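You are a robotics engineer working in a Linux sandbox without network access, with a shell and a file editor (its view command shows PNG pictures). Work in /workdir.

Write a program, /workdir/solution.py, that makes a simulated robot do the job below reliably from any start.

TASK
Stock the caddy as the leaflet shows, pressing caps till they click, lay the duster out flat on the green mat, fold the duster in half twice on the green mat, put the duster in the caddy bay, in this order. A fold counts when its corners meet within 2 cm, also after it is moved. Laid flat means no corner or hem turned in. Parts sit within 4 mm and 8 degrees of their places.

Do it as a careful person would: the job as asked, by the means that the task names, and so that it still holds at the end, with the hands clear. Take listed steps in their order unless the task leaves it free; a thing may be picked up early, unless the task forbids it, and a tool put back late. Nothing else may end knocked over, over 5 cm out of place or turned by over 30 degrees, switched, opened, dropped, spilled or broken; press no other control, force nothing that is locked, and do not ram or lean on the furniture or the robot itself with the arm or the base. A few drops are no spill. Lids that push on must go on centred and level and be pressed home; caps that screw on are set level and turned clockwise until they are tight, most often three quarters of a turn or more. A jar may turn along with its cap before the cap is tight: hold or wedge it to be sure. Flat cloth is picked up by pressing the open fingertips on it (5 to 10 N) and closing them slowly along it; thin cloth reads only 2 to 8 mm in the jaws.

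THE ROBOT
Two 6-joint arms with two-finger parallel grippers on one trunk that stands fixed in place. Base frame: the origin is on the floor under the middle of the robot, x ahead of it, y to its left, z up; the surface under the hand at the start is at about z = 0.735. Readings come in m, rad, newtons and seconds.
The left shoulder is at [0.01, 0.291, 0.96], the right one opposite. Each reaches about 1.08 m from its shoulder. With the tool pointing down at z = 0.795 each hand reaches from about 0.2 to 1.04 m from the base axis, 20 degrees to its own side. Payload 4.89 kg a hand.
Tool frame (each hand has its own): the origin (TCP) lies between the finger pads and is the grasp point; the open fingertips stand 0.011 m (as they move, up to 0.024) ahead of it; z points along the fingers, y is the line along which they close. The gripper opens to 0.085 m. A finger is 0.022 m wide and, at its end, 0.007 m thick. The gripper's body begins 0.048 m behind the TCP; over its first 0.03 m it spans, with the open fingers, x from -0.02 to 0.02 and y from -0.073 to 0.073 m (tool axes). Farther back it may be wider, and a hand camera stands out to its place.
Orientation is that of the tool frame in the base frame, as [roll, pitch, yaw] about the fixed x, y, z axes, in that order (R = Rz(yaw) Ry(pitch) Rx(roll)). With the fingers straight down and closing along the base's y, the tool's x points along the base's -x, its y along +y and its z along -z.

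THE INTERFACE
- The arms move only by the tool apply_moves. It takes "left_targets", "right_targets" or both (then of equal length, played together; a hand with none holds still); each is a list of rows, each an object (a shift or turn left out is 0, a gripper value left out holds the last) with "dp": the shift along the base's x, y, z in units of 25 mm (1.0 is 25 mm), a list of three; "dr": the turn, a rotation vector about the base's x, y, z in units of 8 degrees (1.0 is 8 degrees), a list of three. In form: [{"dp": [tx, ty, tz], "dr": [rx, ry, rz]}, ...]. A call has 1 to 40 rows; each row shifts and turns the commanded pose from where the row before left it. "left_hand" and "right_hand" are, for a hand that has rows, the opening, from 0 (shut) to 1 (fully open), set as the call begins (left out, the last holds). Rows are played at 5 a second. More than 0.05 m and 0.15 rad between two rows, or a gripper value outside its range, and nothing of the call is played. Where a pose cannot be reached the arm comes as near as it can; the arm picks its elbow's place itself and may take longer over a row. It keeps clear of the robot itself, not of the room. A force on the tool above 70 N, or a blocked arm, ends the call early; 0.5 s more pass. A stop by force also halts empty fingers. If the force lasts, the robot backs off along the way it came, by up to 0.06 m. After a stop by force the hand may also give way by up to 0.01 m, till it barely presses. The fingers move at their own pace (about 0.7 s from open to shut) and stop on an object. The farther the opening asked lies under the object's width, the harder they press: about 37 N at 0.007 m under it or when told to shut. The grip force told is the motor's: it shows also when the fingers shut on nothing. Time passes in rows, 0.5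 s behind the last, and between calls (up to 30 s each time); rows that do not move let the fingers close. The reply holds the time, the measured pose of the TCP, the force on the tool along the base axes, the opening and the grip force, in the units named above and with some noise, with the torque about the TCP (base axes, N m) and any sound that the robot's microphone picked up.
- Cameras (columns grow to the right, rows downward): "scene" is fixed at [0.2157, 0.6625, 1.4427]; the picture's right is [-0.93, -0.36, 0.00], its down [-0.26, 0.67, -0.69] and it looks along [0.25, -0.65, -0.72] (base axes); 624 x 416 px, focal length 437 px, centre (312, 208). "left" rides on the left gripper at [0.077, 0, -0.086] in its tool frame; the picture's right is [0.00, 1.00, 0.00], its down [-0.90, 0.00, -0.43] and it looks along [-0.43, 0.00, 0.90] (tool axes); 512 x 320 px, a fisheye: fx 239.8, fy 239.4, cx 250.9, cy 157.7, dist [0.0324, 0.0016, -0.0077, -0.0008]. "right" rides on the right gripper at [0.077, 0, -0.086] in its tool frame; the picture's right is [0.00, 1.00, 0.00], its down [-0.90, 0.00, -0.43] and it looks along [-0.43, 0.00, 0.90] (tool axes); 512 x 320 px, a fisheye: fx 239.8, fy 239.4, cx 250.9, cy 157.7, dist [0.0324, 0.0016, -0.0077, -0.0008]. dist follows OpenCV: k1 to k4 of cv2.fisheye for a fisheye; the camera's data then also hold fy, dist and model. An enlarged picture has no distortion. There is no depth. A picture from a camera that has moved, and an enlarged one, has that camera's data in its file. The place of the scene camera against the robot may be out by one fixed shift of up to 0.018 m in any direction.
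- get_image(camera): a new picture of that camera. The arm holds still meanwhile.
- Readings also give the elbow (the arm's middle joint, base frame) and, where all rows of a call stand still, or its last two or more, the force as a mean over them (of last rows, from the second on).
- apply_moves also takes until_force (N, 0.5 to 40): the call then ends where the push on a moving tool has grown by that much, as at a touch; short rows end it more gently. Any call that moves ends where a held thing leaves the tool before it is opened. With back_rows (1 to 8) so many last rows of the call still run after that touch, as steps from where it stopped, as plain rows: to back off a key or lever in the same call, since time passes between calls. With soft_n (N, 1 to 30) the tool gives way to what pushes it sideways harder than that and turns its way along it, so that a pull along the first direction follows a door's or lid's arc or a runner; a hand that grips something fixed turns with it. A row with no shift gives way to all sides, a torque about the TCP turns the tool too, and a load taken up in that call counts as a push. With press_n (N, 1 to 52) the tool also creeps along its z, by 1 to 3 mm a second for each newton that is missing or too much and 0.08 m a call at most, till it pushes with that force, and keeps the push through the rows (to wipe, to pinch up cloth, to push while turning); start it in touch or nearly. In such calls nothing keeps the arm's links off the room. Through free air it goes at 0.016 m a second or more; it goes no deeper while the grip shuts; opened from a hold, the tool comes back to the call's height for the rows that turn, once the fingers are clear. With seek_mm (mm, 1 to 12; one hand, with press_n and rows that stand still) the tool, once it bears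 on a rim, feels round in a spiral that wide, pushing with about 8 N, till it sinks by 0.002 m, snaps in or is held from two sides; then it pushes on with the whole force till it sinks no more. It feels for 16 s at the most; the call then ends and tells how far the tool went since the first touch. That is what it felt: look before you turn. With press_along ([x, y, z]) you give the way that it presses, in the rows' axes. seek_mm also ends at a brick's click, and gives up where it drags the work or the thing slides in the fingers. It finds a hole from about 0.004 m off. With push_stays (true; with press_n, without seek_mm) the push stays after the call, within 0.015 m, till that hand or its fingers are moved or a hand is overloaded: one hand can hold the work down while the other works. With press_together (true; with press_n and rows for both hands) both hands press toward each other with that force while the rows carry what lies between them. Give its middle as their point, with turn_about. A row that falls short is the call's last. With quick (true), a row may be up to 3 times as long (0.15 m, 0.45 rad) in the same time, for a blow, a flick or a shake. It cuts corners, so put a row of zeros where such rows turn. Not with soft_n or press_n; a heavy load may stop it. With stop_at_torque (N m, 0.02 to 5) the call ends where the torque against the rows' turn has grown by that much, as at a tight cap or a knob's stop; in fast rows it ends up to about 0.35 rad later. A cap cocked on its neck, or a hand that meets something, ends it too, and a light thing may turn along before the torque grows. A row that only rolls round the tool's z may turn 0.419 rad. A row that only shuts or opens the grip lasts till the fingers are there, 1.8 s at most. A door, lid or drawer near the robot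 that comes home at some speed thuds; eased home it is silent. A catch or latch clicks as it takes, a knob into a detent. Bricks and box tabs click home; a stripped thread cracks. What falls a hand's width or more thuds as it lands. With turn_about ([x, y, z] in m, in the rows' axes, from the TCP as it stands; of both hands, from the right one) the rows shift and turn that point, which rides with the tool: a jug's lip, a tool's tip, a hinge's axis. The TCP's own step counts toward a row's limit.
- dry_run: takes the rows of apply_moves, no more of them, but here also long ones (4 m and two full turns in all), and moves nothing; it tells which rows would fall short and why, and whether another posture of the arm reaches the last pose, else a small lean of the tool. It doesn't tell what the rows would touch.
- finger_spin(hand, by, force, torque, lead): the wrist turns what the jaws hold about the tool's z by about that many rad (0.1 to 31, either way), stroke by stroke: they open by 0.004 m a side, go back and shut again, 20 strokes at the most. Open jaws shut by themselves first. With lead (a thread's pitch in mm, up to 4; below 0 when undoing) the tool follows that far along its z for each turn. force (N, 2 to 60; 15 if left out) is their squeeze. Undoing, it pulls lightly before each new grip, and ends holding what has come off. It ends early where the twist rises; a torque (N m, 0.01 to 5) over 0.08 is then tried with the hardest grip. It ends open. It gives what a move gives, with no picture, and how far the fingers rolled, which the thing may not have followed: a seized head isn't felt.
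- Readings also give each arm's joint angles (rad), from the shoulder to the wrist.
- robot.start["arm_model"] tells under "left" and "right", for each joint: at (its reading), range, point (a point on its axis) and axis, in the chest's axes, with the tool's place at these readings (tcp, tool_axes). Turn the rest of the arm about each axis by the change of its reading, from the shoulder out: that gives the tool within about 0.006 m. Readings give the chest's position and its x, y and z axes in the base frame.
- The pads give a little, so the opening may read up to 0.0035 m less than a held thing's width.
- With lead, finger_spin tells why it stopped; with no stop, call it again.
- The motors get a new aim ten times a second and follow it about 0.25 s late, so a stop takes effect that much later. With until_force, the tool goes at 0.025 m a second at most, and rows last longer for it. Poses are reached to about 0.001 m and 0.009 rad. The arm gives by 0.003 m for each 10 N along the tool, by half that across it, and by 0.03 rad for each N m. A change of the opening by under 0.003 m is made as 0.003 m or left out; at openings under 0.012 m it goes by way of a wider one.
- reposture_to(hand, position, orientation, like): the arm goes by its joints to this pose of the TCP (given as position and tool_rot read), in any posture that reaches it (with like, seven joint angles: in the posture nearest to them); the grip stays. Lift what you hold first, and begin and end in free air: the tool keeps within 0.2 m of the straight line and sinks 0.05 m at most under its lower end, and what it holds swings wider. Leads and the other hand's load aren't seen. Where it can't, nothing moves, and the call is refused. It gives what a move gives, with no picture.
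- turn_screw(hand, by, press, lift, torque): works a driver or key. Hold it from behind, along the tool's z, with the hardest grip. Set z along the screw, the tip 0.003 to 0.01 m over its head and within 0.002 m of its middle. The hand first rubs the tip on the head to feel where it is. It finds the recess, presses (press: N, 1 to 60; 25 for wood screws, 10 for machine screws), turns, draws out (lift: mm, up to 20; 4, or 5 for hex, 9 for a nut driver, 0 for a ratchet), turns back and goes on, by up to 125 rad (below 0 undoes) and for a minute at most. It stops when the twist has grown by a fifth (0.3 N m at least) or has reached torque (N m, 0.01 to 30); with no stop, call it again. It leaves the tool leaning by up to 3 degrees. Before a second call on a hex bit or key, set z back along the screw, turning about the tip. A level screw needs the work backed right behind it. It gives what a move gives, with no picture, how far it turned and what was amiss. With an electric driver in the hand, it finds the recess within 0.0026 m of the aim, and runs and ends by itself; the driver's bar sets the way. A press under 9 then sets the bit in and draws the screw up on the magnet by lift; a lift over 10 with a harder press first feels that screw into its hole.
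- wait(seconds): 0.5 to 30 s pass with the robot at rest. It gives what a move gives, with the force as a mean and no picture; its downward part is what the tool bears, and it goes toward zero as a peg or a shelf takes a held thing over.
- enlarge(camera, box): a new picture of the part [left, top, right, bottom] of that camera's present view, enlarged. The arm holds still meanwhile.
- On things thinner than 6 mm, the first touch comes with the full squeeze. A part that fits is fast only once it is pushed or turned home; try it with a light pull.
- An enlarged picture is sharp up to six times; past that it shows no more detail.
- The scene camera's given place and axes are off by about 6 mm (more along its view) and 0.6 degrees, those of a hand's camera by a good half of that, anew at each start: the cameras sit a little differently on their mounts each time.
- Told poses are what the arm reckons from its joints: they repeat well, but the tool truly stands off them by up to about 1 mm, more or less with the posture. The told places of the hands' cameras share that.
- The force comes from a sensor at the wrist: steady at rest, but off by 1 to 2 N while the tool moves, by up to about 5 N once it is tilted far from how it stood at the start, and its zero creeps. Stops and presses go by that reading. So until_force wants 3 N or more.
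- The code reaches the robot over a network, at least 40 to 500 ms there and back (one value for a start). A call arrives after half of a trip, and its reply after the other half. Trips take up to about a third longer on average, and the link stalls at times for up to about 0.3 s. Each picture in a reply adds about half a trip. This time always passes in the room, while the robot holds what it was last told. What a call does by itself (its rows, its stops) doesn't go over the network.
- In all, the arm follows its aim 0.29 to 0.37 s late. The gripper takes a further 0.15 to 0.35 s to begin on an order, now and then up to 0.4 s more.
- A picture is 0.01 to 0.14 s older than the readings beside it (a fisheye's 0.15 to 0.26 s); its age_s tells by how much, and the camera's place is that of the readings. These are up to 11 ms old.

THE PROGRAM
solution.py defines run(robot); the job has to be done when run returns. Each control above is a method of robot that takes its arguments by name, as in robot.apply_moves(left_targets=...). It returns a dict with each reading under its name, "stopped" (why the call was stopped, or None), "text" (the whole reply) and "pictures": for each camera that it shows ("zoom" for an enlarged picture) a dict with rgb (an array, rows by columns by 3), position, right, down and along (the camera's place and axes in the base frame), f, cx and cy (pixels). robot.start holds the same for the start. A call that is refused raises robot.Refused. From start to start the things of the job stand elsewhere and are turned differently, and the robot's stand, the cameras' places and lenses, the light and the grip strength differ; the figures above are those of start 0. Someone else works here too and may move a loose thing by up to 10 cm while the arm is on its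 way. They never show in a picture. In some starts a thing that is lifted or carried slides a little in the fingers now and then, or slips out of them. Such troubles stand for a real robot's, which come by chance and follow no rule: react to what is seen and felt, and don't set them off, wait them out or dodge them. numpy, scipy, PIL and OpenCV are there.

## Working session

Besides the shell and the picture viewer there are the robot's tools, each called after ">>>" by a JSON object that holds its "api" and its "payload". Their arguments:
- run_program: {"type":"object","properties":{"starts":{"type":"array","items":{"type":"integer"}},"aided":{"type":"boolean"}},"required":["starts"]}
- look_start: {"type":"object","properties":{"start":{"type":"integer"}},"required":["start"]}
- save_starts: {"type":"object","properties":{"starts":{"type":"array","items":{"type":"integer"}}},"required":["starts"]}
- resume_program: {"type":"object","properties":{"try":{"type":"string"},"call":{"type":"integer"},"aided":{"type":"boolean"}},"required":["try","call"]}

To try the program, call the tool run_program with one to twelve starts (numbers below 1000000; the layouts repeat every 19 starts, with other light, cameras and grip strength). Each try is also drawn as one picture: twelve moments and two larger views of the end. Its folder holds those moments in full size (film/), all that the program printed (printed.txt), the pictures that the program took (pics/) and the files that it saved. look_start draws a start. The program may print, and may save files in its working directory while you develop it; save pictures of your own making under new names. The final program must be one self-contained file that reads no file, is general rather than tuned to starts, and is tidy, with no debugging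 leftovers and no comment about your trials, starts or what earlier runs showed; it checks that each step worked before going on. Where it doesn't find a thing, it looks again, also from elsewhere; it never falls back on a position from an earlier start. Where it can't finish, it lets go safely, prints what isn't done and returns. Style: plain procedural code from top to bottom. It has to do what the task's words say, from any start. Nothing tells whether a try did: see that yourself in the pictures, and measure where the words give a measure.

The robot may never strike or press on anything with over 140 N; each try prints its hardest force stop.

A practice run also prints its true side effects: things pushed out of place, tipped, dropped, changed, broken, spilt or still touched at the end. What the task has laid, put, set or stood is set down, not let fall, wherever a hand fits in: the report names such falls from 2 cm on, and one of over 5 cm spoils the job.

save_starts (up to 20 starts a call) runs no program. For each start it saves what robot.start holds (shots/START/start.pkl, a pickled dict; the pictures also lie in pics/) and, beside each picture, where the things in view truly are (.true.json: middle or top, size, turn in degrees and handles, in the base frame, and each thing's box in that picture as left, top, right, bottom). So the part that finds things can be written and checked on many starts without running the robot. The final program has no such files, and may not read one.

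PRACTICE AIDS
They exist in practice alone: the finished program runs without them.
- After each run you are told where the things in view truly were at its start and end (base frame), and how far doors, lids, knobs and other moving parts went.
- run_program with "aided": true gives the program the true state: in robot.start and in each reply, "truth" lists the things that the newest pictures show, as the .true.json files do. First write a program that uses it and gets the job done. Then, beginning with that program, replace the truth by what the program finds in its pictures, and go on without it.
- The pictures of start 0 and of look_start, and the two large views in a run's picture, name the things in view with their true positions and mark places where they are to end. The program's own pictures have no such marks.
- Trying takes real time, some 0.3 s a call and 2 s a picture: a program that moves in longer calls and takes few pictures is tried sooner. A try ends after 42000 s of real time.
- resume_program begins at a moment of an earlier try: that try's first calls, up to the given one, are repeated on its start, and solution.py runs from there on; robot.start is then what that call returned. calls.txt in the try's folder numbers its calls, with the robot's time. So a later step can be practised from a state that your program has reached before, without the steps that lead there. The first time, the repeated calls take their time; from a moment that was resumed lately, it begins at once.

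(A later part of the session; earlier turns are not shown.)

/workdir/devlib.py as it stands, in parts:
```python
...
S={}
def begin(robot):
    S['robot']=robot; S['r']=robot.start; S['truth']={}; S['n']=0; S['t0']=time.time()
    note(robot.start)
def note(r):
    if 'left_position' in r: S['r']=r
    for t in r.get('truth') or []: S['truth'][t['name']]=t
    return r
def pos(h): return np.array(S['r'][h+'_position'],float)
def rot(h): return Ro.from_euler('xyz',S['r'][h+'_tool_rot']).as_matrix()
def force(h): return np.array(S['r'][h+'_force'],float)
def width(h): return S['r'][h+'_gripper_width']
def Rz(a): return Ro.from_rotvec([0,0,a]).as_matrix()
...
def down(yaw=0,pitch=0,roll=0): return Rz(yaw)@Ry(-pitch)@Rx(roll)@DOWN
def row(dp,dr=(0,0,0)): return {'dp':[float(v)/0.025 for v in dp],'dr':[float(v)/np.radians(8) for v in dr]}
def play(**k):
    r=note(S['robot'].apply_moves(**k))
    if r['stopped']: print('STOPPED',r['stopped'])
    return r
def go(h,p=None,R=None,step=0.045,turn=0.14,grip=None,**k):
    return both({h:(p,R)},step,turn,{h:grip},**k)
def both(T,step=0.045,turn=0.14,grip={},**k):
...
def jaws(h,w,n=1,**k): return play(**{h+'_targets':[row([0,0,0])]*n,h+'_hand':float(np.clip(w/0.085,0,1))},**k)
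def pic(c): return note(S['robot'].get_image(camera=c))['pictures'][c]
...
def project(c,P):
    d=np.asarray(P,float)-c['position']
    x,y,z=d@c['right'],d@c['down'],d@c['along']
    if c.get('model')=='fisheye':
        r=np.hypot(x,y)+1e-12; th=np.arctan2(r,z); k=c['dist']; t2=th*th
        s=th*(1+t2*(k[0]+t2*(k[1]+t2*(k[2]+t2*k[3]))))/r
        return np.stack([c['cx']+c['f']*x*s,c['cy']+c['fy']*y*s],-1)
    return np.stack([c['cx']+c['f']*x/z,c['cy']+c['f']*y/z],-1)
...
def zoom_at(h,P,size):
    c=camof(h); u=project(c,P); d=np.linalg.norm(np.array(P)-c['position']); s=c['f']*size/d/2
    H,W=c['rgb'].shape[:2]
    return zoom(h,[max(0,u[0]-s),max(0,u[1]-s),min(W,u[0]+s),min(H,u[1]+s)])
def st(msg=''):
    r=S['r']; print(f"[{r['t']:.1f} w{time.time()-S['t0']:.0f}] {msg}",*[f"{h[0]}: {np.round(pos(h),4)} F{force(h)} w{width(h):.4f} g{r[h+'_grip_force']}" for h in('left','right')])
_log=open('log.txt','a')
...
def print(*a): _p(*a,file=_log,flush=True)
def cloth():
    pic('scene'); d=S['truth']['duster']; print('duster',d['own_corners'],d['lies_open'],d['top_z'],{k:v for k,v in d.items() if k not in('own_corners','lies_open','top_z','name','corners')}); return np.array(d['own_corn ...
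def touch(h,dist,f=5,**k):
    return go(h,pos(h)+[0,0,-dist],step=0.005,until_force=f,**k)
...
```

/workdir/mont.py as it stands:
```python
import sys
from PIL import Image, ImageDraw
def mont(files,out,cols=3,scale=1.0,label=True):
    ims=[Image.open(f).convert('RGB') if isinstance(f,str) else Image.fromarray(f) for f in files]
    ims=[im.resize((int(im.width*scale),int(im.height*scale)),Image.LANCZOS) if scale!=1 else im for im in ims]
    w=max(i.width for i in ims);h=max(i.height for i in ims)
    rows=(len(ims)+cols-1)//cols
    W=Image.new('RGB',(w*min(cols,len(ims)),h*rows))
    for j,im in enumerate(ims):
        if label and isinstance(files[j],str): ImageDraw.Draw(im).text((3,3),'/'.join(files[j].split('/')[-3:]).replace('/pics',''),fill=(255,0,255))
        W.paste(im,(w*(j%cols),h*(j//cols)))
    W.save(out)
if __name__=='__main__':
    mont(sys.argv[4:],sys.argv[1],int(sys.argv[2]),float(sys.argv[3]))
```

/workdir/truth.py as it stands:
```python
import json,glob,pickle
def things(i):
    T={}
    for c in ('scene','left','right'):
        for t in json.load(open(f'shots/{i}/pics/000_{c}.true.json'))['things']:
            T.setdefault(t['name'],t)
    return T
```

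```bash
cd /workdir; cat runs/005_start0/log.txt; P=runs/005_start0/pics; ls $P/*.png | xargs -n1 basename | tr '\n' ' '; python3 mont.py v/a.png 4 0.8 $P/*_zoom.png $(ls $P/*_scene.png | tail -n +2 | head -4) $(ls $P/*_right.png | tail -1) $(ls $P/*_left.png | tail -1)
```

```text
[5.9 w8]  l: [0.4997 0.5507 1.0495] F[ 0.2  0.3 -0.1] w0.0852 g0.1 r: [ 0.6939 -0.178   0.8795] F[-0.1 -0.5  0.4] w0.0405 g0.0
[7.3 w11]  l: [0.4997 0.5506 1.0496] F[0.6 0.2 0. ] w0.0852 g0.1 r: [ 0.6936 -0.1781  0.8008] F[ 0.8 -0.1  0.2] w0.0405 g0.0
STOPPED stopped in row 10 (right hand): the force on the tool changed by as much as was asked; the commanded pose now lies on the row's line, as far along as the tool got
[10.0 w26] touched l: [0.4996 0.5506 1.0496] F[0.7 0.2 0.2] w0.0852 g0.1 r: [ 0.6947 -0.1778  0.7647] F[0.  0.1 1.7] w0.0405 g0.1
[12.9 w47] closed l: [0.4996 0.5506 1.0496] F[ 0.5 -0.3  0. ] w0.0852 g0.0 r: [ 0.6943 -0.1785  0.7653] F[0.2 0.5 3.1] w0.0072 g34.2
[15.3 w66]  l: [0.4997 0.5505 1.0496] F[0.6 0.2 0.3] w0.0852 g0.1 r: [ 0.6937 -0.1776  0.9488] F[ 0.5  0.1 -0.3] w0.0069 g32.3
duster [[0.606, -0.239, 0.736], [0.61, -0.132, 0.736], [0.716, -0.235, 0.909], [0.724, -0.267, 0.761]] 0.19 0.946 {'centre': [0.694, -0.19, 0.803]}
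[18.2 w78]  l: [0.4997 0.5505 1.0496] F[0.5 0.2 0.1] w0.0852 g0.0 r: [ 0.6938 -0.1773  1.1992] F[-0.2  0.  -0.7] w0.0069 g31.6
duster [[0.643, -0.183, 0.845], [0.781, -0.173, 0.915], [0.687, -0.236, 1.177], [0.656, -0.185, 0.989]] 0.12 1.195 {'centre': [0.703, -0.178, 1.02]}
[21.0 w91]  l: [0.4996 0.5506 1.0495] F[ 0.2 -0.2 -0.4] w0.0852 g0.1 r: [0.4579 0.1205 1.2002] F[ 0.3 -0.3 -0.1] w0.0069 g32.0
duster [[0.417, 0.122, 0.844], [0.55, 0.117, 0.917], [0.447, 0.066, 1.178], [0.421, 0.112, 0.99]] 0.11 1.195 {'centre': [0.469, 0.116, 1.021]}
[24.8 w105]  l: [0.4581 0.4207 1.0004] F[-0.9  2.7 -0.4] w0.0852 g0.0 r: [0.458  0.1204 1.2003] F[ 0.6 -0.8 -0.3] w0.0069 g32.0
duster [[0.417, 0.126, 0.844], [0.542, 0.122, 0.915], [0.449, 0.064, 1.178], [0.422, 0.114, 0.99]] 0.11 1.195 {'centre': [0.469, 0.118, 1.02]}
duster [[0.419, 0.099, 0.844], [0.516, 0.177, 0.914], [0.488, 0.071, 1.177], [0.43, 0.092, 0.991]] 0.11 1.195 {'centre': [0.466, 0.125, 1.02]}
duster [[0.44, 0.076, 0.845], [0.462, 0.2, 0.914], [0.513, 0.103, 1.176], [0.452, 0.079, 0.992]] 0.11 1.194 {'centre': [0.46, 0.128, 1.021]}
duster [[0.475, 0.074, 0.845], [0.409, 0.179, 0.913], [0.511, 0.142, 1.174], [0.477, 0.082, 0.993]] 0.11 1.193 {'centre': [0.456, 0.126, 1.02]}
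[31.8 w146]  l: [0.4579 0.4207 1.0003] F[-1.6  2.4  0. ] w0.0852 g0.2 r: [0.4579 0.1205 1.2003] F[ 0.7 -0.4 -0.5] w0.0060 g29.9
000_left.png 000_right.png 000_scene.png 008_right.png 010_scene.png 012_scene.png 014_scene.png 016_left.png 017_scene.png 018_left.png 019_zoom.png 021_zoom.png 022_scene.png 024_zoom.png 025_scene.png 027_zoom.png 028_scene.png 
```

View /workdir/v/a.png

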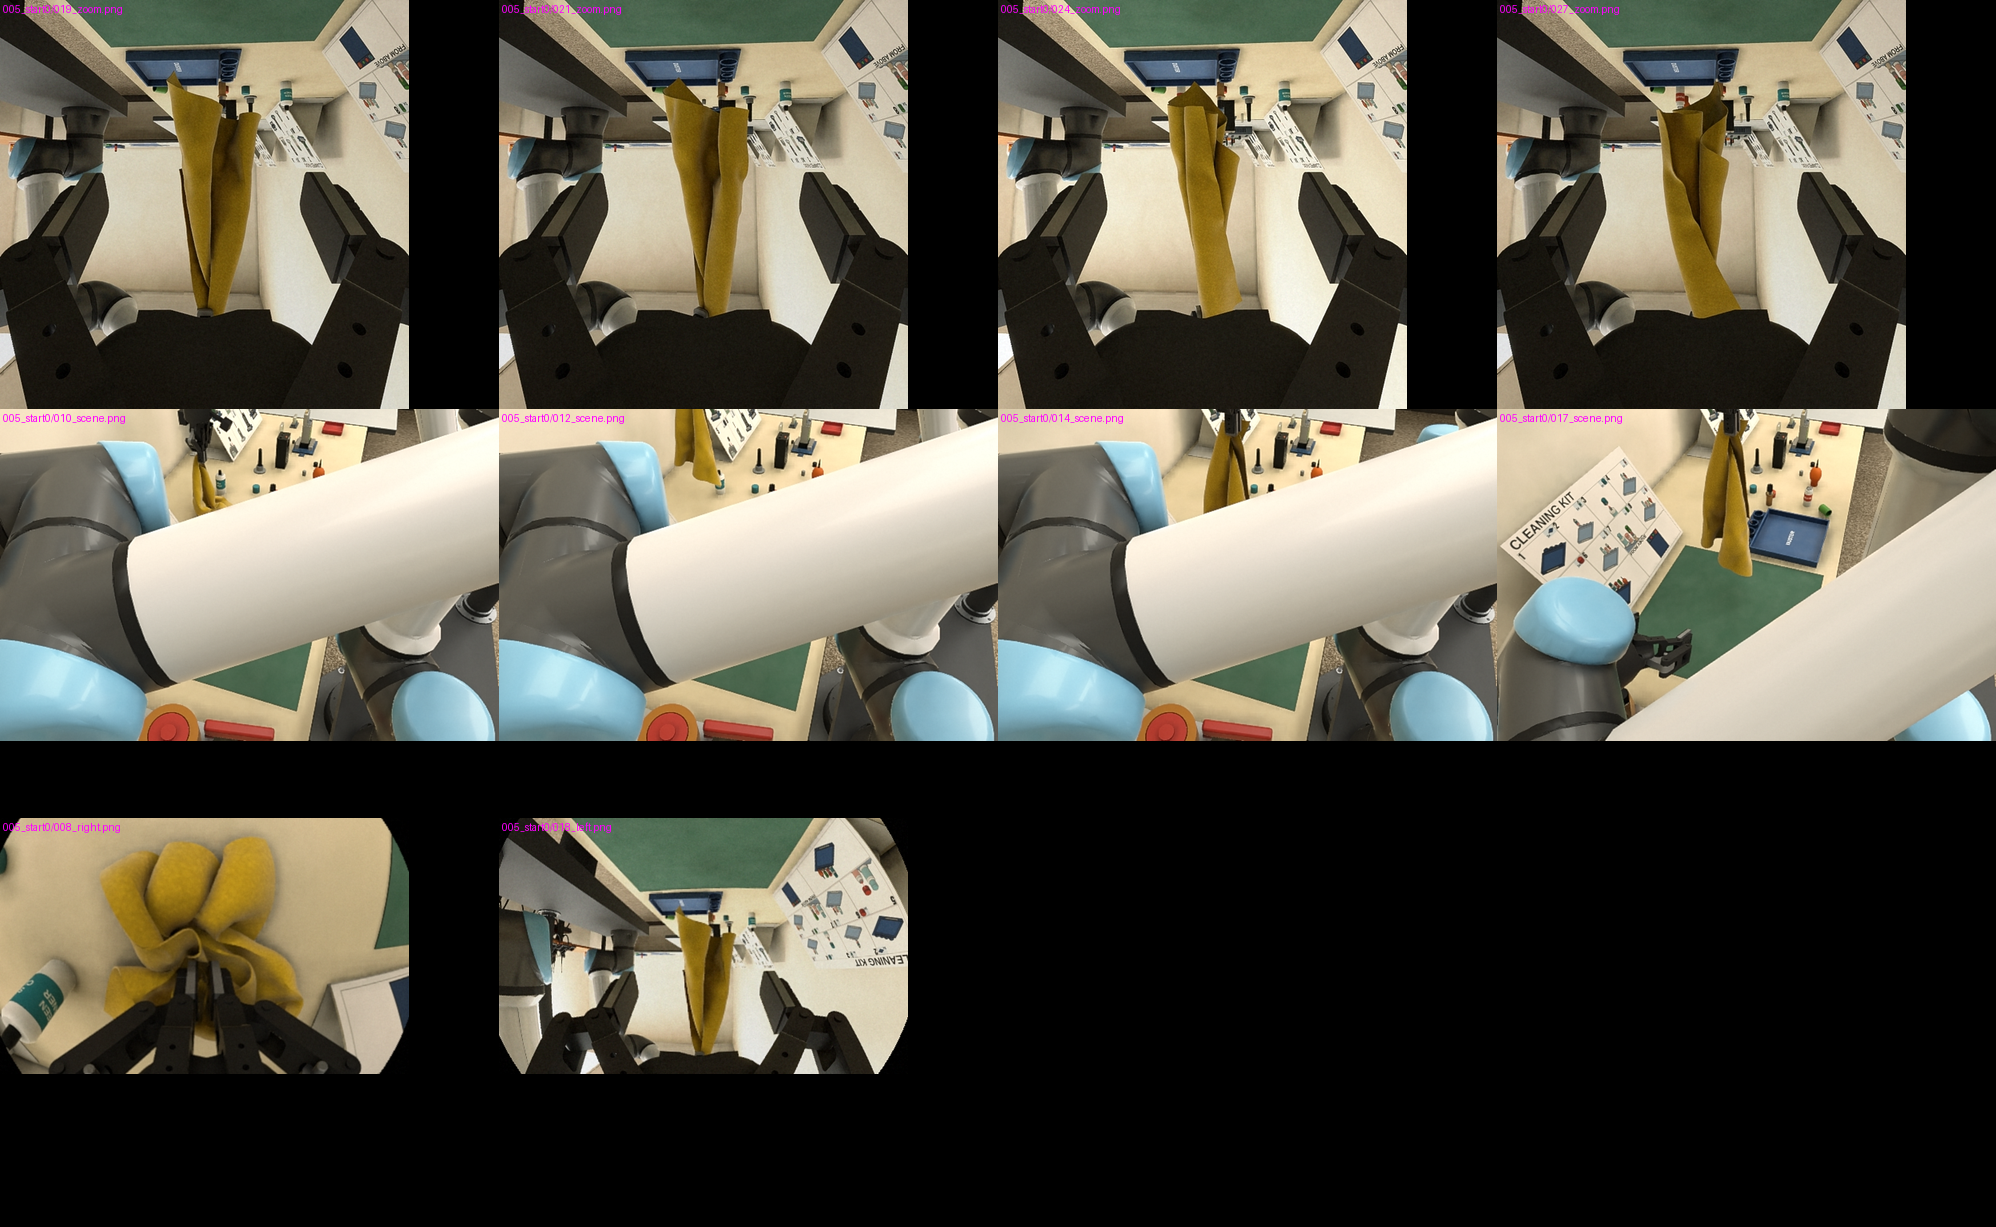

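```bash
cd /workdir
cat >> devlib.py <<'E'
Z=0.737
def topmap(c,centre,half=0.28,res=0.001,z=0.739):
    n=int(round(2*half/res)); g=half-(np.arange(n)+0.5)*res
    X,Y=np.meshgrid(centre[0]+g,centre[1]+g,indexing='ij')
    u=project(c,np.stack([X,Y,np.full_like(X,z)],-1)).astype(np.float32)
    return cv2.remap(c['rgb'],u[...,0],u[...,1],cv2.INTER_LINEAR),X,Y
def yellow(im):
    hsv=cv2.cvtColor(cv2.GaussianBlur(im,(3,3),0),cv2.COLOR_RGB2HSV_FULL).astype(float); h=hsv[...,0]*360/256
    m=((h>36)&(h<62)&(hsv[...,1]>150)&(hsv[...,2]>40)).astype(np.uint8)
    m=cv2.morphologyEx(m,cv2.MORPH_CLOSE,np.ones((3,3),np.uint8))
    return m
def park(h): return [0.45,0.62 if h=='left' else -0.40,1.1]
def view(h,m,name,size=0.5):
    o='left' if h=='right' else 'right'
    both({h:([m[0]+0.06,m[1],1.22],down(0,-0.17)),o:(park(o),down())},grip={h:0.085})
    c=zoom_at(h,m,size); im,X,Y=topmap(c,m)
    k=yellow(im); cs=cv2.findContours(k,cv2.RETR_EXTERNAL,cv2.CHAIN_APPROX_NONE)[0]; q=max(cs,key=cv2.contourArea)[:,0]
    d=S['truth']['duster']; print(name,'duster',d['own_corners'],d['lies_open'],d['top_z'],'area',cv2.contourArea(q)/1e6)
    im=im.copy()
    for i,p in enumerate(d['own_corners']): cv2.circle(im,(int((m[1]+0.28-p[1])*1000),int((m[0]+0.28-p[0])*1000)),7,(255,0,0),1)
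    Image.fromarray(im).save(f'map_{name}.png')
    return np.c_[X[q[:,1],q[:,0]],Y[q[:,1],q[:,0]]],np.array(d['own_corners'])
def yawfor(d):
    "tool yaw that closes along direction d"
    a=np.arctan2(d[1],d[0])-np.pi/2
    return (a+np.pi/2)%np.pi-np.pi/2
def pinch(T,w=0.035,press=7):
    both({h:([p[0],p[1],0.85],down(y)) for h,(p,y) in T.items()},grip={h:w for h in T})
    both({h:([p[0],p[1],0.772],None) for h,(p,y) in T.items()})
    for h in T:
        touch(h,0.03,4); st('touch')
        jaws(h,w,3,press_n=press); st('press')
        jaws(h,0,5,press_n=press); st('shut')
E
cat > solution.py <<'E'
import sys; sys.path.insert(0,'/workdir')
from devlib import *
def run(robot):
    begin(robot)
    T=dict(S['truth']); m=np.array(T['green mat']['top'])
    c=np.array(T['duster']['centre'])
    both({'left':(park('left'),down()),'right':([c[0],c[1],0.88],down())},grip={'right':0.04})
    go('right',[c[0],c[1],0.78]); touch('right',0.05); jaws('right',0,4); st('closed')
    go('right',[c[0],c[1],1.2])
    e=np.array([0.707,-0.707,0]); up=np.array([0,0,1.])
    end=m+e*0.18+up*0.06
    go('right',end-e*0.42+up*0.40); go('right',end); jaws('right',0.05,2); go('right',end+up*0.1)
    P,K=view('left',m,'1'); st()
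    A=P[np.argmax(np.linalg.norm(P-end[:2],axis=1))]
    near=P[np.linalg.norm(P-A,axis=1)<0.04]; d=near.mean(0)-A; d/=np.linalg.norm(d)
    pinch({'left':(A+d*0.025,yawfor([-d[1],d[0]]))}); pic('left')
    go('left',pos('left')+up*0.45); st('lifted'); cloth()
    end=m-e*0.21+up*0.04
    go('left',end+e*0.44+up*0.42); go('left',end); jaws('left',0.04,2); go('left',end+up*0.1)
    P,K=view('left',m,'2'); st()
E
```

```text
(no output)
```

>>> {"api": "run_program", "payload": {"starts": [0,1,18,6], "aided": true}}

```text
start 0: the program ran to its end; ended at 58 s after 26 calls; force stops 0; side effects: none; picture: runs/006_start0/film.png
truly, at the start (base frame, m): cleaning caddy middle [0.417, -0.156, 0.748], turned -88.0 degrees; cleaner bottle middle [0.706, -0.31, 0.779], turned -120.0 degrees; swab tube middle [0.391, -0.35, 0.77], turned -94.0 degrees; dusting brush middle [0.513, -0.306, 0.775], turned -5.0 degrees; air blower middle [0.398, -0.481, 0.787], turned 50.0 degrees; bottle cap middle [0.591, -0.359, 0.747], turned 0.0 degrees; tube cap middle [0.521, -0.357, 0.745], turned -156.0 degrees; brush cap middle [0.323, -0.324, 0.749], turned 140.0 degrees; duster middle [0.694, -0.178, 0.755], its own corners [[0.612, -0.231, 0.739], [0.607, -0.146, 0.741], [0.744, -0.201, 0.755], [0.746, -0.27, 0.736]], 21% lying open; green mat top [0.458, 0.171, 0.737], turned -86.0 degrees; caddy bay top [0.393, -0.156, 0.741], turned -88.0 degrees; radio housing middle [0.563, -0.574, 0.795], turned -86.0 degrees; short antenna middle [0.628, -0.499, 0.784], turned 94.0 degrees; channel knob middle [0.46, -0.531, 0.745], turned 94.0 degrees; antenna holder middle [0.628, -0.499, 0.747], turned -86.0 degrees; volume knob middle [0.435, -0.612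, 0.743], turned 94.0 degrees
truly, at the end (base frame, m): cleaning caddy middle [0.417, -0.156, 0.748], turned -88.0 degrees; cleaner bottle middle [0.706, -0.31, 0.779], turned -120.0 degrees; swab tube middle [0.391, -0.35, 0.77], turned -94.0 degrees; dusting brush middle [0.513, -0.306, 0.775], turned -5.0 degrees; air blower middle [0.398, -0.481, 0.787], turned 50.0 degrees; bottle cap middle [0.591, -0.359, 0.747], turned 0.0 degrees; tube cap middle [0.521, -0.357, 0.745], turned -156.0 degrees; brush cap middle [0.323, -0.324, 0.749], turned 140.0 degrees; duster middle [0.567, 0.084, 0.753], its own corners [[0.474, 0.072, 0.749], [0.473, 0.216, 0.738], [0.663, 0.024, 0.738], [0.537, 0.062, 0.738]], 37% lying open; green mat top [0.458, 0.171, 0.737], turned -86.0 degrees; caddy bay top [0.393, -0.156, 0.741], turned -88.0 degrees; radio housing middle [0.563, -0.574, 0.795], turned -86.0 degrees; short antenna middle [0.628, -0.499, 0.784], turned 94.0 degrees; channel knob middle [0.46, -0.531, 0.745], turned 94.0 degrees; antenna holder middle [0.628, -0.499, 0.747], turned -86.0 degrees; volume knob middle [0.435, -0.612, 0.743], turned 94.0 degrees
truly, parts that move: spares carton right top flap turns from 90 (shut) to 0 (open) degrees: -0 at the start, -0 to -0 on the way, -0 at the end; spares carton back top flap turns from 90 (shut) to 0 (open) degrees: 0 at the start, 0 to 0 on the way, 0 at the end; spares carton right wall turns from 90 (shut) to 0 (open) degrees: 2 at the start, 2 to 2 on the way, 2 at the end; spares carton back wall turns from 90 (shut) to 0 (open) degrees: 178 at the start, 178 to 178 on the way, 178 at the end

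start 1: the program ran to its end; ended at 58 s after 26 calls; force stops 0; side effects: none; picture: runs/006_start1/film.png
truly, at the start (base frame, m): cleaning caddy middle [0.565, -0.132, 0.748], turned -87.0 degrees; cleaner bottle middle [0.499, -0.41, 0.779], turned -176.0 degrees; swab tube middle [0.617, -0.461, 0.77], turned 43.0 degrees; dusting brush middle [0.84, -0.267, 0.775], turned -11.0 degrees; air blower middle [0.647, -0.348, 0.787], turned -141.0 degrees; bottle cap middle [0.498, -0.324, 0.747], turned 63.0 degrees; tube cap middle [0.708, -0.272, 0.745], turned 56.0 degrees; brush cap middle [0.674, -0.422, 0.749], turned -103.0 degrees; duster middle [0.831, -0.123, 0.755], its own corners [[0.77, -0.166, 0.736], [0.747, -0.094, 0.756], [0.919, -0.096, 0.736], [0.895, -0.179, 0.743]], 23% lying open; green mat top [0.624, 0.196, 0.737], turned -87.0 degrees; caddy bay top [0.541, -0.134, 0.741], turned -87.0 degrees; channel knob middle [0.615, -0.505, 0.745], turned 93.0 degrees; radio housing middle [0.717, -0.55, 0.795], turned -87.0 degrees; short antenna middle [0.784, -0.477, 0.784], turned 93.0 degrees; volume knob middle [0.589, -0.587, 0.743], turned 93.0 degrees; leaflet middle [0.954, 0.188, 0.868], turned -86.0 degrees
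truly, at the end (base frame, m): cleaning caddy middle [0.565, -0.132, 0.748], turned -87.0 degrees; cleaner bottle middle [0.499, -0.41, 0.779], turned -176.0 degrees; swab tube middle [0.617, -0.461, 0.77], turned 43.0 degrees; dusting brush middle [0.84, -0.267, 0.775], turned -11.0 degrees; air blower middle [0.647, -0.348, 0.787], turned -141.0 degrees; bottle cap middle [0.498, -0.324, 0.747], turned 63.0 degrees; tube cap middle [0.708, -0.272, 0.745], turned 56.0 degrees; brush cap middle [0.674, -0.422, 0.749], turned -103.0 degrees; duster middle [0.582, 0.281, 0.752], its own corners [[0.546, 0.255, 0.738], [0.506, 0.299, 0.738], [0.71, 0.204, 0.74], [0.675, 0.192, 0.75]], 23% lying open; green mat top [0.624, 0.196, 0.737], turned -87.0 degrees; caddy bay top [0.541, -0.134, 0.741], turned -87.0 degrees; channel knob middle [0.615, -0.505, 0.745], turned 93.0 degrees; volume knob middle [0.589, -0.587, 0.743], turned 93.0 degrees; radio housing middle [0.717, -0.55, 0.795], turned -87.0 degrees
truly, parts that move: spares carton right bottom flap turns from 90 (shut) to 0 (open) degrees: -0 at the start, -0 to -0 on the way, -0 at the end; spares carton back bottom flap turns from 90 (shut) to 0 (open) degrees: 0 at the start, 0 to 0 on the way, 0 at the end; spares carton right wall turns from 90 (shut) to 0 (open) degrees: 2 at the start, 2 to 2 on the way, 2 at the end; spares carton back wall turns from 90 (shut) to 0 (open) degrees: 178 at the start, 178 to 178 on the way, 178 at the end

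start 18: the program ran to its end; ended at 61 s after 26 calls; force stops 0; side effects: none; picture: runs/006_start18/film.png
truly, at the start (base frame, m): cleaning caddy middle [0.57, -0.133, 0.748], turned -93.0 degrees; cleaner bottle middle [0.715, -0.275, 0.779], turned 90.0 degrees; swab tube middle [0.502, -0.428, 0.77], turned -87.0 degrees; dusting brush middle [0.557, -0.375, 0.775], turned 169.0 degrees; air blower middle [0.439, -0.301, 0.787], turned 75.0 degrees; bottle cap middle [0.619, -0.276, 0.747], turned -73.0 degrees; tube cap middle [0.701, -0.411, 0.745], turned -121.0 degrees; brush cap middle [0.628, -0.396, 0.749], turned 127.0 degrees; duster middle [0.822, -0.19, 0.757], its own corners [[0.784, -0.228, 0.736], [0.737, -0.176, 0.743], [0.84, -0.208, 0.796], [0.877, -0.29, 0.736]], 20% lying open; green mat top [0.653, 0.189, 0.737], turned -93.0 degrees; caddy bay top [0.545, -0.132, 0.741], turned -93.0 degrees; radio housing middle [0.672, -0.563, 0.795], turned -93.0 degrees; short antenna middle [0.745, -0.496, 0.784], turned 87.0 degrees; channel knob middle [0.575, -0.508, 0.745], turned 87.0 degrees; volume knob middle [0.541, -0.587, 0.743], turned 87.0 degrees; antenna holder middle [0.745, -0.496, 0.747], turned -93.0 degrees
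truly, at the end (base frame, m): cleaning caddy middle [0.57, -0.133, 0.748], turned -93.0 degrees; cleaner bottle middle [0.715, -0.275, 0.779], turned 90.0 degrees; swab tube middle [0.502, -0.428, 0.77], turned -87.0 degrees; dusting brush middle [0.557, -0.375, 0.775], turned 169.0 degrees; air blower middle [0.439, -0.301, 0.787], turned 75.0 degrees; bottle cap middle [0.619, -0.276, 0.747], turned -73.0 degrees; tube cap middle [0.701, -0.411, 0.745], turned -121.0 degrees; brush cap middle [0.628, -0.396, 0.749], turned 127.0 degrees; duster middle [0.775, 0.08, 0.756], its own corners [[0.768, 0.015, 0.739], [0.744, 0.12, 0.739], [0.801, 0.043, 0.8], [0.755, 0.058, 0.738]], 19% lying open; green mat top [0.653, 0.189, 0.737], turned -93.0 degrees; caddy bay top [0.545, -0.132, 0.741], turned -93.0 degrees; channel knob middle [0.575, -0.508, 0.745], turned 87.0 degrees; radio housing middle [0.672, -0.563, 0.795], turned -93.0 degrees; volume knob middle [0.541, -0.587, 0.743], turned 87.0 degrees; short antenna middle [0.745, -0.496, 0.784], turned 87.0 degrees
truly, parts that move: spares carton right bottom flap turns from 90 (shut) to 0 (open) degrees: -0 at the start, -0 to -0 on the way, -0 at the end; spares carton back bottom flap turns from 90 (shut) to 0 (open) degrees: 0 at the start, 0 to 0 on the way, 0 at the end; spares carton right wall turns from 90 (shut) to 0 (open) degrees: 2 at the start, 2 to 2 on the way, 2 at the end; spares carton back wall turns from 90 (shut) to 0 (open) degrees: 178 at the start, 178 to 178 on the way, 178 at the end

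start 6: the program ran to its end; ended at 51 s after 26 calls; force stops 0; side effects: none; picture: runs/006_start6/film.png
truly, at the start (base frame, m): cleaning caddy middle [0.45, 0.02, 0.749], turned 1.0 degrees; cleaner bottle middle [0.683, -0.187, 0.779], turned 134.0 degrees; swab tube middle [0.416, -0.159, 0.77], turned -113.0 degrees; dusting brush middle [0.42, -0.247, 0.775], turned 179.0 degrees; air blower middle [0.491, -0.188, 0.787], turned -41.0 degrees; bottle cap middle [0.605, -0.207, 0.747], turned 1.0 degrees; tube cap middle [0.619, -0.076, 0.745], turned 112.0 degrees; brush cap middle [0.729, -0.095, 0.749], turned 32.0 degrees; duster middle [0.709, 0.032, 0.755], its own corners [[0.651, -0.014, 0.736], [0.624, 0.056, 0.756], [0.795, 0.064, 0.736], [0.777, -0.02, 0.743]], 23% lying open; green mat top [0.484, 0.338, 0.737], turned -84.0 degrees; caddy bay top [0.45, -0.005, 0.742], turned 1.0 degrees; short antenna middle [0.683, -0.324, 0.784], turned 96.0 degrees; radio housing middle [0.621, -0.401, 0.795], turned -84.0 degrees; leaflet middle [0.825, 0.335, 0.868], turned -84.0 degrees; antenna holder middle [0.683, -0.324, 0.747], turned -84.0 degrees; channel knob middle [0.516, -0.363, 0.745], turned 96.0 degrees
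truly, at the end (base frame, m): cleaning caddy middle [0.45, 0.02, 0.749], turned 1.0 degrees; cleaner bottle middle [0.683, -0.187, 0.779], turned 134.0 degrees; swab tube middle [0.416, -0.159, 0.77], turned -113.0 degrees; dusting brush middle [0.42, -0.247, 0.775], turned 179.0 degrees; air blower middle [0.491, -0.188, 0.787], turned -41.0 degrees; bottle cap middle [0.605, -0.207, 0.747], turned 1.0 degrees; tube cap middle [0.619, -0.076, 0.745], turned 112.0 degrees; brush cap middle [0.729, -0.095, 0.749], turned 32.0 degrees; duster middle [0.395, 0.413, 0.748], its own corners [[0.529, 0.342, 0.738], [0.465, 0.382, 0.743], [0.376, 0.446, 0.743], [0.393, 0.325, 0.761]], 33% lying open; green mat top [0.484, 0.338, 0.737], turned -84.0 degrees; caddy bay top [0.45, -0.005, 0.742], turned 1.0 degrees; radio housing middle [0.621, -0.401, 0.795], turned -84.0 degrees; volume knob middle [0.495, -0.445, 0.743], turned 96.0 degrees; channel knob middle [0.516, -0.363, 0.745], turned 96.0 degrees; short antenna middle [0.683, -0.324, 0.784], turned 96.0 degrees; antenna holder middle [0.683, -0.324, 0.747], turned -84.0 degrees
truly, parts that move: spares carton right wall turns from 90 (shut) to 0 (open) degrees: 2 at the start, 2 to 2 on the way, 2 at the end; spares carton right top flap turns from 90 (shut) to 0 (open) degrees: -0 at the start, -0 to -0 on the way, -0 at the end
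```

```bash
cd /workdir; for d in runs/006*; do echo $d; cut -c1-190 $d/log.txt; done; python3 mont.py v/a.png 4 0.7 runs/006*/map_1.png runs/006*/map_2.png
```

```text
runs/006_start0
STOPPED stopped in row 5 (right hand): the force on the tool changed by as much as was asked; the commanded pose now lies on the row's line, as far along as the tool got
[10.6 w37] closed l: [0.4515 0.6198 1.099 ] F[ 0.1 -0.2  0.2] w0.0852 g0.1 r: [ 0.694  -0.1771  0.7705] F[-0.3 -0.5 -0.2] w0.0027 g36.8
1 duster [[0.474, 0.072, 0.748], [0.474, 0.213, 0.739], [0.663, 0.024, 0.738], [0.537, 0.062, 0.738]] 0.37 0.792 area 0.0311245
[28.8 w123]  l: [0.5171 0.1726 1.2201] F[0.5 0.1 0.7] w0.0852 g0.1 r: [ 0.4509 -0.3999  1.1009] F[-0.1  0.1 -0.2] w0.0504 g0.1
STOPPED stopped in row 5 (left hand): the force on the tool changed by as much as was asked; the commanded pose now lies on the row's line, as far along as the tool got
[35.9 w131] touch l: [0.4847 0.1886 0.7616] F[-0.7  0.5  2.3] w0.0357 g0.2 r: [ 0.4509 -0.4     1.1009] F[-0.2  0.  -0.2] w0.0504 g0.0
[37.3 w136] press l: [0.4847 0.1886 0.7614] F[-1.6  1.   6.4] w0.0357 g0.8 r: [ 0.4508 -0.4     1.1009] F[-0.1  0.1 -0.4] w0.0504 g0.0
[43.9 w163] shut l: [0.4853 0.1883 0.7625] F[ 0.6 -0.5  3.5] w0.0000 g0.1 r: [ 0.4508 -0.4     1.1009] F[ 0.1  0.1 -0.3] w0.0504 g0.1
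STOPPED stopped in row 3 (left hand): the held thing left the tool; the commanded pose is now the measured one
[45.4 w168] lifted l: [0.4843 0.1885 0.8628] F[ 0.1 -0.1  0.1] w0.0000 g0.1 r: [ 0.4508 -0.3998  1.1009] F[-0.1 -0.5 -0.4] w0.0504 g0.1
duster [[0.474, 0.072, 0.749], [0.473, 0.216, 0.738], [0.663, 0.024, 0.738], [0.537, 0.062, 0.738]] 0.37 0.792 {'centre': [0.567, 0.084, 0.753]}
2 duster [[0.474, 0.072, 0.749], [0.473, 0.216, 0.738], [0.663, 0.024, 0.738], [0.537, 0.062, 0.738]] 0.37 0.792 area 0.030921
[57.9 w183]  l: [0.5175 0.1715 1.2197] F[-0.6 -0.2  0.3] w0.0852 g0.1 r: [ 0.4503 -0.4001  1.1   ] F[ 0.4 -0.5 -0.5] w0.0504 g0.0
runs/006_start1
STOPPED stopped in row 6 (right hand): the force on the tool changed by as much as was asked; the commanded pose now lies on the row's line, as far along as the tool got
[12.6 w68] closed l: [0.4497 0.6204 1.0998] F[ 0.2 -0.1  0.2] w0.0853 g0.0 r: [ 0.8317 -0.1233  0.7651] F[1.  0.2 4.7] w0.0031 g9.4
1 duster [[0.751, 0.091, 0.738], [0.677, 0.151, 0.738], [0.79, 0.074, 0.738], [0.796, 0.031, 0.738]] 0.22 0.8 area 0.0162245
[28.1 w125]  l: [0.6835 0.1974 1.2198] F[0.3 0.4 0.1] w0.0853 g0.0 r: [ 0.4505 -0.3998  1.1   ] F[0.5 0.1 0.3] w0.0505 g0.1
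STOPPED stopped in row 5 (left hand): the force on the tool changed by as much as was asked; the commanded pose now lies on the row's line, as far along as the tool got
[34.7 w140] touch l: [0.6398 0.1171 0.7625] F[0.3 0.5 2. ] w0.0357 g0.3 r: [ 0.4513 -0.4003  1.1001] F[0.4 0.1 0.4] w0.0505 g0.1
[36.0 w145] press l: [0.6399 0.117  0.762 ] F[-1.1  0.6  6.9] w0.0357 g0.6 r: [ 0.4512 -0.4003  1.1001] F[0.5 0.3 0.2] w0.0505 g0.1
[42.6 w187] shut l: [0.6408 0.1182 0.7648] F[1.4 4.  6.9] w0.0059 g11.4 r: [ 0.4512 -0.4003  1.1001] F[0.7 0.3 0.5] w0.0505 g0.1
[45.7 w208] lifted l: [0.6395 0.1173 1.2119] F[ 1.   0.  -0.1] w0.0037 g28.7 r: [ 0.4514 -0.4003  1.1   ] F[0.6 0.4 0.3] w0.0505 g0.0
duster [[0.634, 0.099, 1.113], [0.654, 0.11, 1.134], [0.687, 0.072, 0.922], [0.699, 0.102, 0.909]] 0.11 1.204 {'centre': [0.67, 0.114, 1.067]}
2 duster [[0.546, 0.255, 0.738], [0.506, 0.299, 0.738], [0.71, 0.204, 0.74], [0.675, 0.192, 0.75]] 0.23 0.774 area 0.0184785
[57.6 w253]  l: [0.6842 0.1962 1.2201] F[0.4 0.  0.4] w0.0853 g0.0 r: [ 0.4496 -0.4009  1.0989] F[0.  0.3 0.7] w0.0505 g0.0
runs/006_start18
STOPPED stopped in row 6 (right hand): the force on the tool changed by as much as was asked; the commanded pose now lies on the row's line, as far along as the tool got
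[12.5 w57] closed l: [0.4513 0.6189 1.0998] F[ 0.3 -0.2  0.1] w0.0851 g0.0 r: [ 0.8231 -0.1883  0.7678] F[0.9 0.5 4.9] w0.0044 g43.0
1 duster [[0.772, 0.018, 0.739], [0.744, 0.119, 0.739], [0.8, 0.043, 0.8], [0.755, 0.058, 0.738]] 0.19 0.8 area 0.015552
[29.4 w140]  l: [0.7133 0.1879 1.2197] F[-0.1  0.3 -0.2] w0.0851 g0.1 r: [ 0.4496 -0.4005  1.0998] F[0.2 0.2 0.2] w0.0503 g0.0
STOPPED stopped in row 2 (left hand): the force on the tool changed by as much as was asked; the commanded pose now lies on the row's line, as far along as the tool got
[37.2 w153] touch l: [0.7054 0.0894 0.7724] F[ 0.2 -0.3  2.7] w0.0348 g0.4 r: [ 0.4496 -0.4003  1.0997] F[0.5 0.  0.2] w0.0503 g0.1
[38.8 w159] press l: [0.7059 0.0895 0.772 ] F[ 0.8 -0.1  5.6] w0.0348 g0.6 r: [ 0.4495 -0.4003  1.0998] F[0.4 0.1 0.2] w0.0503 g0.0
[42.6 w175] shut l: [0.7055 0.0899 0.7643] F[-0.2  2.2  7.1] w0.0000 g34.5 r: [ 0.4495 -0.4002  1.0998] F[ 0.3  0.1 -0.1] w0.0503 g0.0
[47.1 w186] lifted l: [0.7054 0.09   1.2105] F[0.2 0.3 0.7] w0.0000 g34.1 r: [ 0.4496 -0.4003  1.0997] F[0.4 0.  0. ] w0.0503 g0.1
duster [[0.768, 0.015, 0.739], [0.744, 0.12, 0.739], [0.801, 0.043, 0.8], [0.755, 0.058, 0.738]] 0.19 0.8 {'centre': [0.775, 0.08, 0.756]}
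2 duster [[0.768, 0.015, 0.739], [0.744, 0.12, 0.739], [0.801, 0.043, 0.8], [0.755, 0.058, 0.738]] 0.19 0.8 area 0.0156435
[60.7 w203]  l: [0.7123 0.1889 1.2205] F[-0.4 -0.3  0.2] w0.0851 g0.1 r: [ 0.4496 -0.4002  1.0998] F[-0.3 -0.1  0.5] w0.0503 g0.0
runs/006_start6
STOPPED stopped in row 6 (right hand): the force on the tool changed by as much as was asked; the commanded pose now lies on the row's line, as far along as the tool got
[10.4 w49] closed l: [0.4507 0.6202 1.1005] F[-0.3  0.2  0.1] w0.0853 g0.1 r: [0.7095 0.0334 0.766 ] F[0.7 1.1 4.7] w0.0035 g27.1
1 duster [[0.556, 0.179, 0.739], [0.595, 0.211, 0.742], [0.675, 0.152, 0.739], [0.659, 0.155, 0.738]] 0.17 0.804 area 0.014575
[25.5 w119]  l: [0.5427 0.3394 1.2203] F[ 0.   0.2 -0.1] w0.0853 g0.0 r: [ 0.45   -0.3993  1.1008] F[-0.5 -0.3 -0.1] w0.0500 g0.0
STOPPED stopped in row 4 (left hand): the force on the tool changed by as much as was asked; the commanded pose now lies on the row's line, as far along as the tool got
[31.5 w131] touch l: [0.6966 0.2086 0.7672] F[-0.3 -0.2  1.1] w0.0352 g0.0 r: [ 0.45   -0.3993  1.1007] F[-0.4 -0.3 -0.7] w0.0500 g0.1
[32.9 w138] press l: [0.6966 0.2091 0.7653] F[-1.1 -1.3  6.2] w0.0352 g0.0 r: [ 0.4499 -0.3994  1.1008] F[-0.3 -0.6 -0.7] w0.0500 g0.0
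[35.6 w157] shut l: [0.6965 0.2095 0.7662] F[-0.1  0.5  6.4] w0.0085 g26.1 r: [ 0.4498 -0.3994  1.1008] F[-0.8 -0.6 -0.5] w0.0500 g0.1
[39.5 w180] lifted l: [0.6969 0.2087 1.2118] F[-0.2  0.1  0.2] w0.0067 g21.9 r: [ 0.4499 -0.3993  1.1008] F[-0.8 -0.1 -0.2] w0.0500 g0.1
duster [[0.662, 0.245, 0.896], [0.674, 0.234, 1.012], [0.706, 0.197, 1.126], [0.657, 0.157, 0.983]] 0.11 1.204 {'centre': [0.673, 0.206, 1.067]}
2 duster [[0.529, 0.342, 0.738], [0.465, 0.382, 0.743], [0.376, 0.446, 0.743], [0.393, 0.325, 0.761]] 0.33 0.775 area 0.02806
[50.4 w224]  l: [0.5436 0.338  1.2201] F[-0.2 -0.1  0.7] w0.0853 g0.1 r: [ 0.4497 -0.4007  1.0997] F[-0.3  0.2 -0.3] w0.0500 g0.1
```

View /workdir/v/a.png

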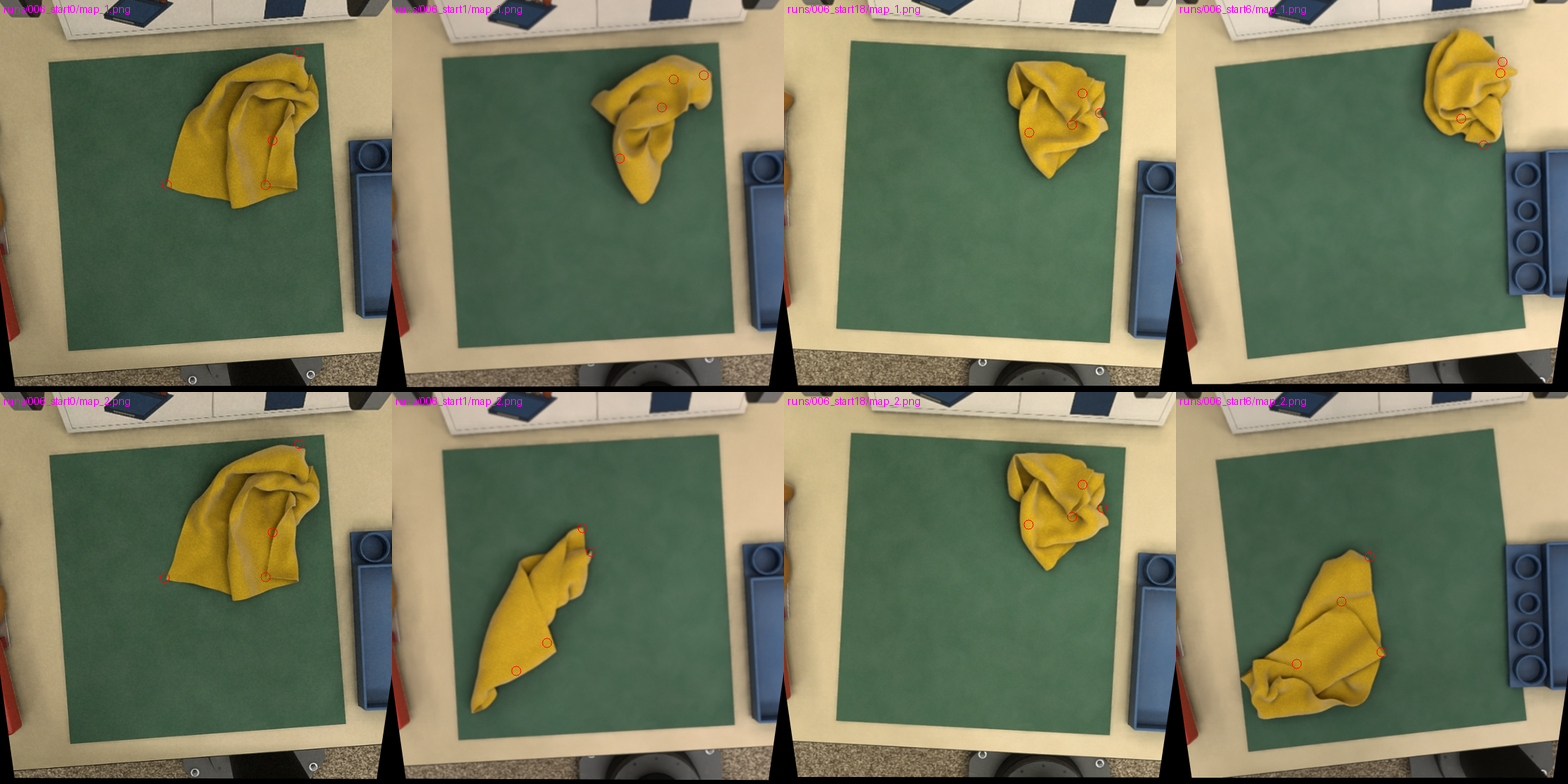

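View /workdir/runs/006_start1/film.png

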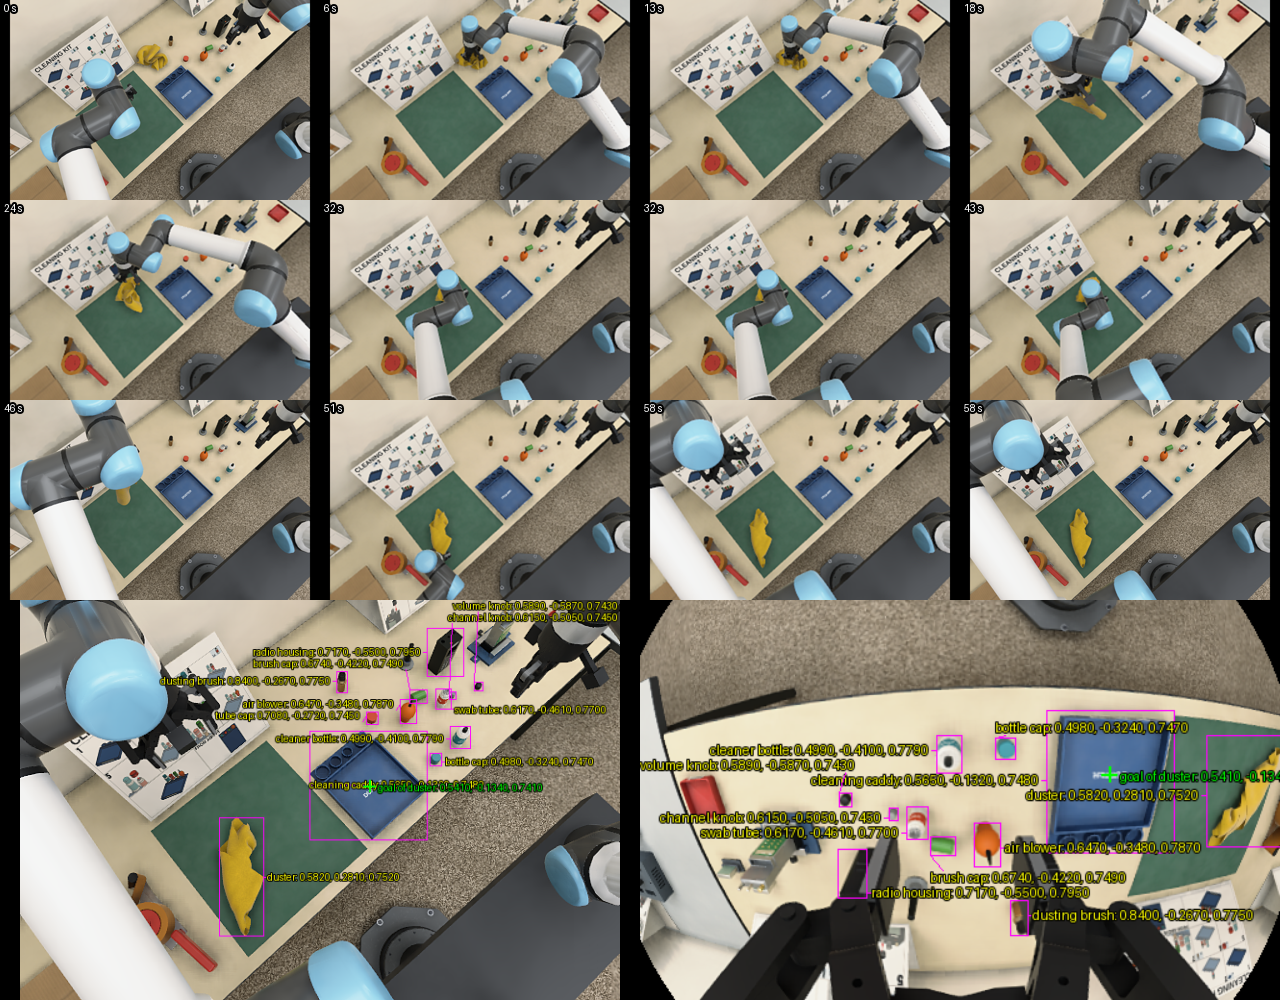

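```bash
cd /workdir; python3 - <<'E'
import re
s=open('devlib.py').read()
s=s.replace("if r['stopped']: print('STOPPED',r['stopped'])","if r['stopped'] and 'as was asked' not in r['stopped']: print('STOPPED',r['stopped'][:90])\n    for l in r['text'].split('\\n'):\n        if not l.startswith(('t:','left','right','chest','stopped')): print('  TXT',l[:160])")
s=s.replace("""{np.round(pos(h),4)} F{force(h)} w{width(h):.4f} g{r[h+'_grip_force']}" for h in('left','right')])""","""{np.round(pos(h),3)} F{force(h)} w{width(h):.4f} g{r[h+'_grip_force']}" for h in('left','right') if h[0] in who])""").replace("def st(msg=''):","def st(msg='',who='lr'):")
s+='''
up=np.array([0,0,1.])
def startno(): return int(os.getcwd().split('start')[-1].split('_')[0])
def wait(t): return note(S['robot'].wait(seconds=t))
def save(name,c,**k):
    pickle.dump(dict(cam=c,truth=S['truth'].get('duster'),r={a:b for a,b in S['r'].items() if a not in('pictures','text','truth')},**k),open(name+'.pkl','wb'))
'''
open('devlib.py','w').write(s)
E
cat > solution.py <<'E'
import sys; sys.path.insert(0,'/workdir')
from devlib import *
def run(robot):
    begin(robot)
    T=dict(S['truth']); m=np.array(T['green mat']['top'])
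    c=np.array(T['duster']['centre']); r=np.radians
    H=np.array([m[0]-0.02,m[1]-0.08,1.33])
    aL=r(-60); dL=np.array([np.cos(aL),np.sin(aL),0]); aR=r(65); dR=np.array([np.cos(aR),np.sin(aR),0])
    both({'left':([H[0]-0.22*dL[0],H[1]-0.22*dL[1],1.0],down(aL,r(75))),'right':([c[0],c[1],0.88],down())},grip={'right':0.04})
    print(robot.dry_run(left_targets=[row([0.9,0,0])])['text']); print(robot.dry_run(left_targets=[row([0.05,0,0])]))
    go('right',[c[0],c[1],0.79]); touch('right',0.05); jaws('right',0,4); st('closed','r')
    go('right',[c[0]-0.05,c[1],1.15],down(r(20),r(20)),step=0.03)
    go('right',H,down(aR,r(55)),step=0.03); wait(2); st('hang')
    save('x0',zoom_at('left',H-up*0.24,0.42))
    K=cloth(); A=K[np.argmin(K[:,2])]; iA=np.argmin(K[:,2])
    go('right',pos('right')+up*(0.97-A[2]),step=0.02)
    go('left',[A[0]-dL[0]*0.1,A[1]-dL[1]*0.1,0.985],down(aL,r(90))); wait(1); pic('left')
    A=np.array(S['truth']['duster']['own_corners'][iA])
    go('left',A+up*0.017+dL*0.003,step=0.02); pic('left'); jaws('left',0,4); st('took A'); pic('left'); cloth()
    both({'left':(H+[0,0.10,-0.07],down(aL,0)),'right':(H+[-0.02,-0.06,-0.17],None)},step=0.03); st('swap'); cloth()
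    jaws('right',0.085,3)
    both({'left':(H+[0,0.06,-0.04],down(r(-90),0)),'right':([H[0]-0.2*dR[0],H[1]+0.06-0.2*dR[1],1.02],down(aR,r(75)))},step=0.02); wait(2); st('hang A')
    for k in range(8):
        save(f'a{k}',zoom_at('right',pos('left')-up*0.27,0.36)); print(k,S['truth']['duster']['own_corners'])
        if k<7: go('left',None,Rz(r(40))@rot('left'),turn=0.1); wait(1)
    st()
E
```

```text
(no output)
```

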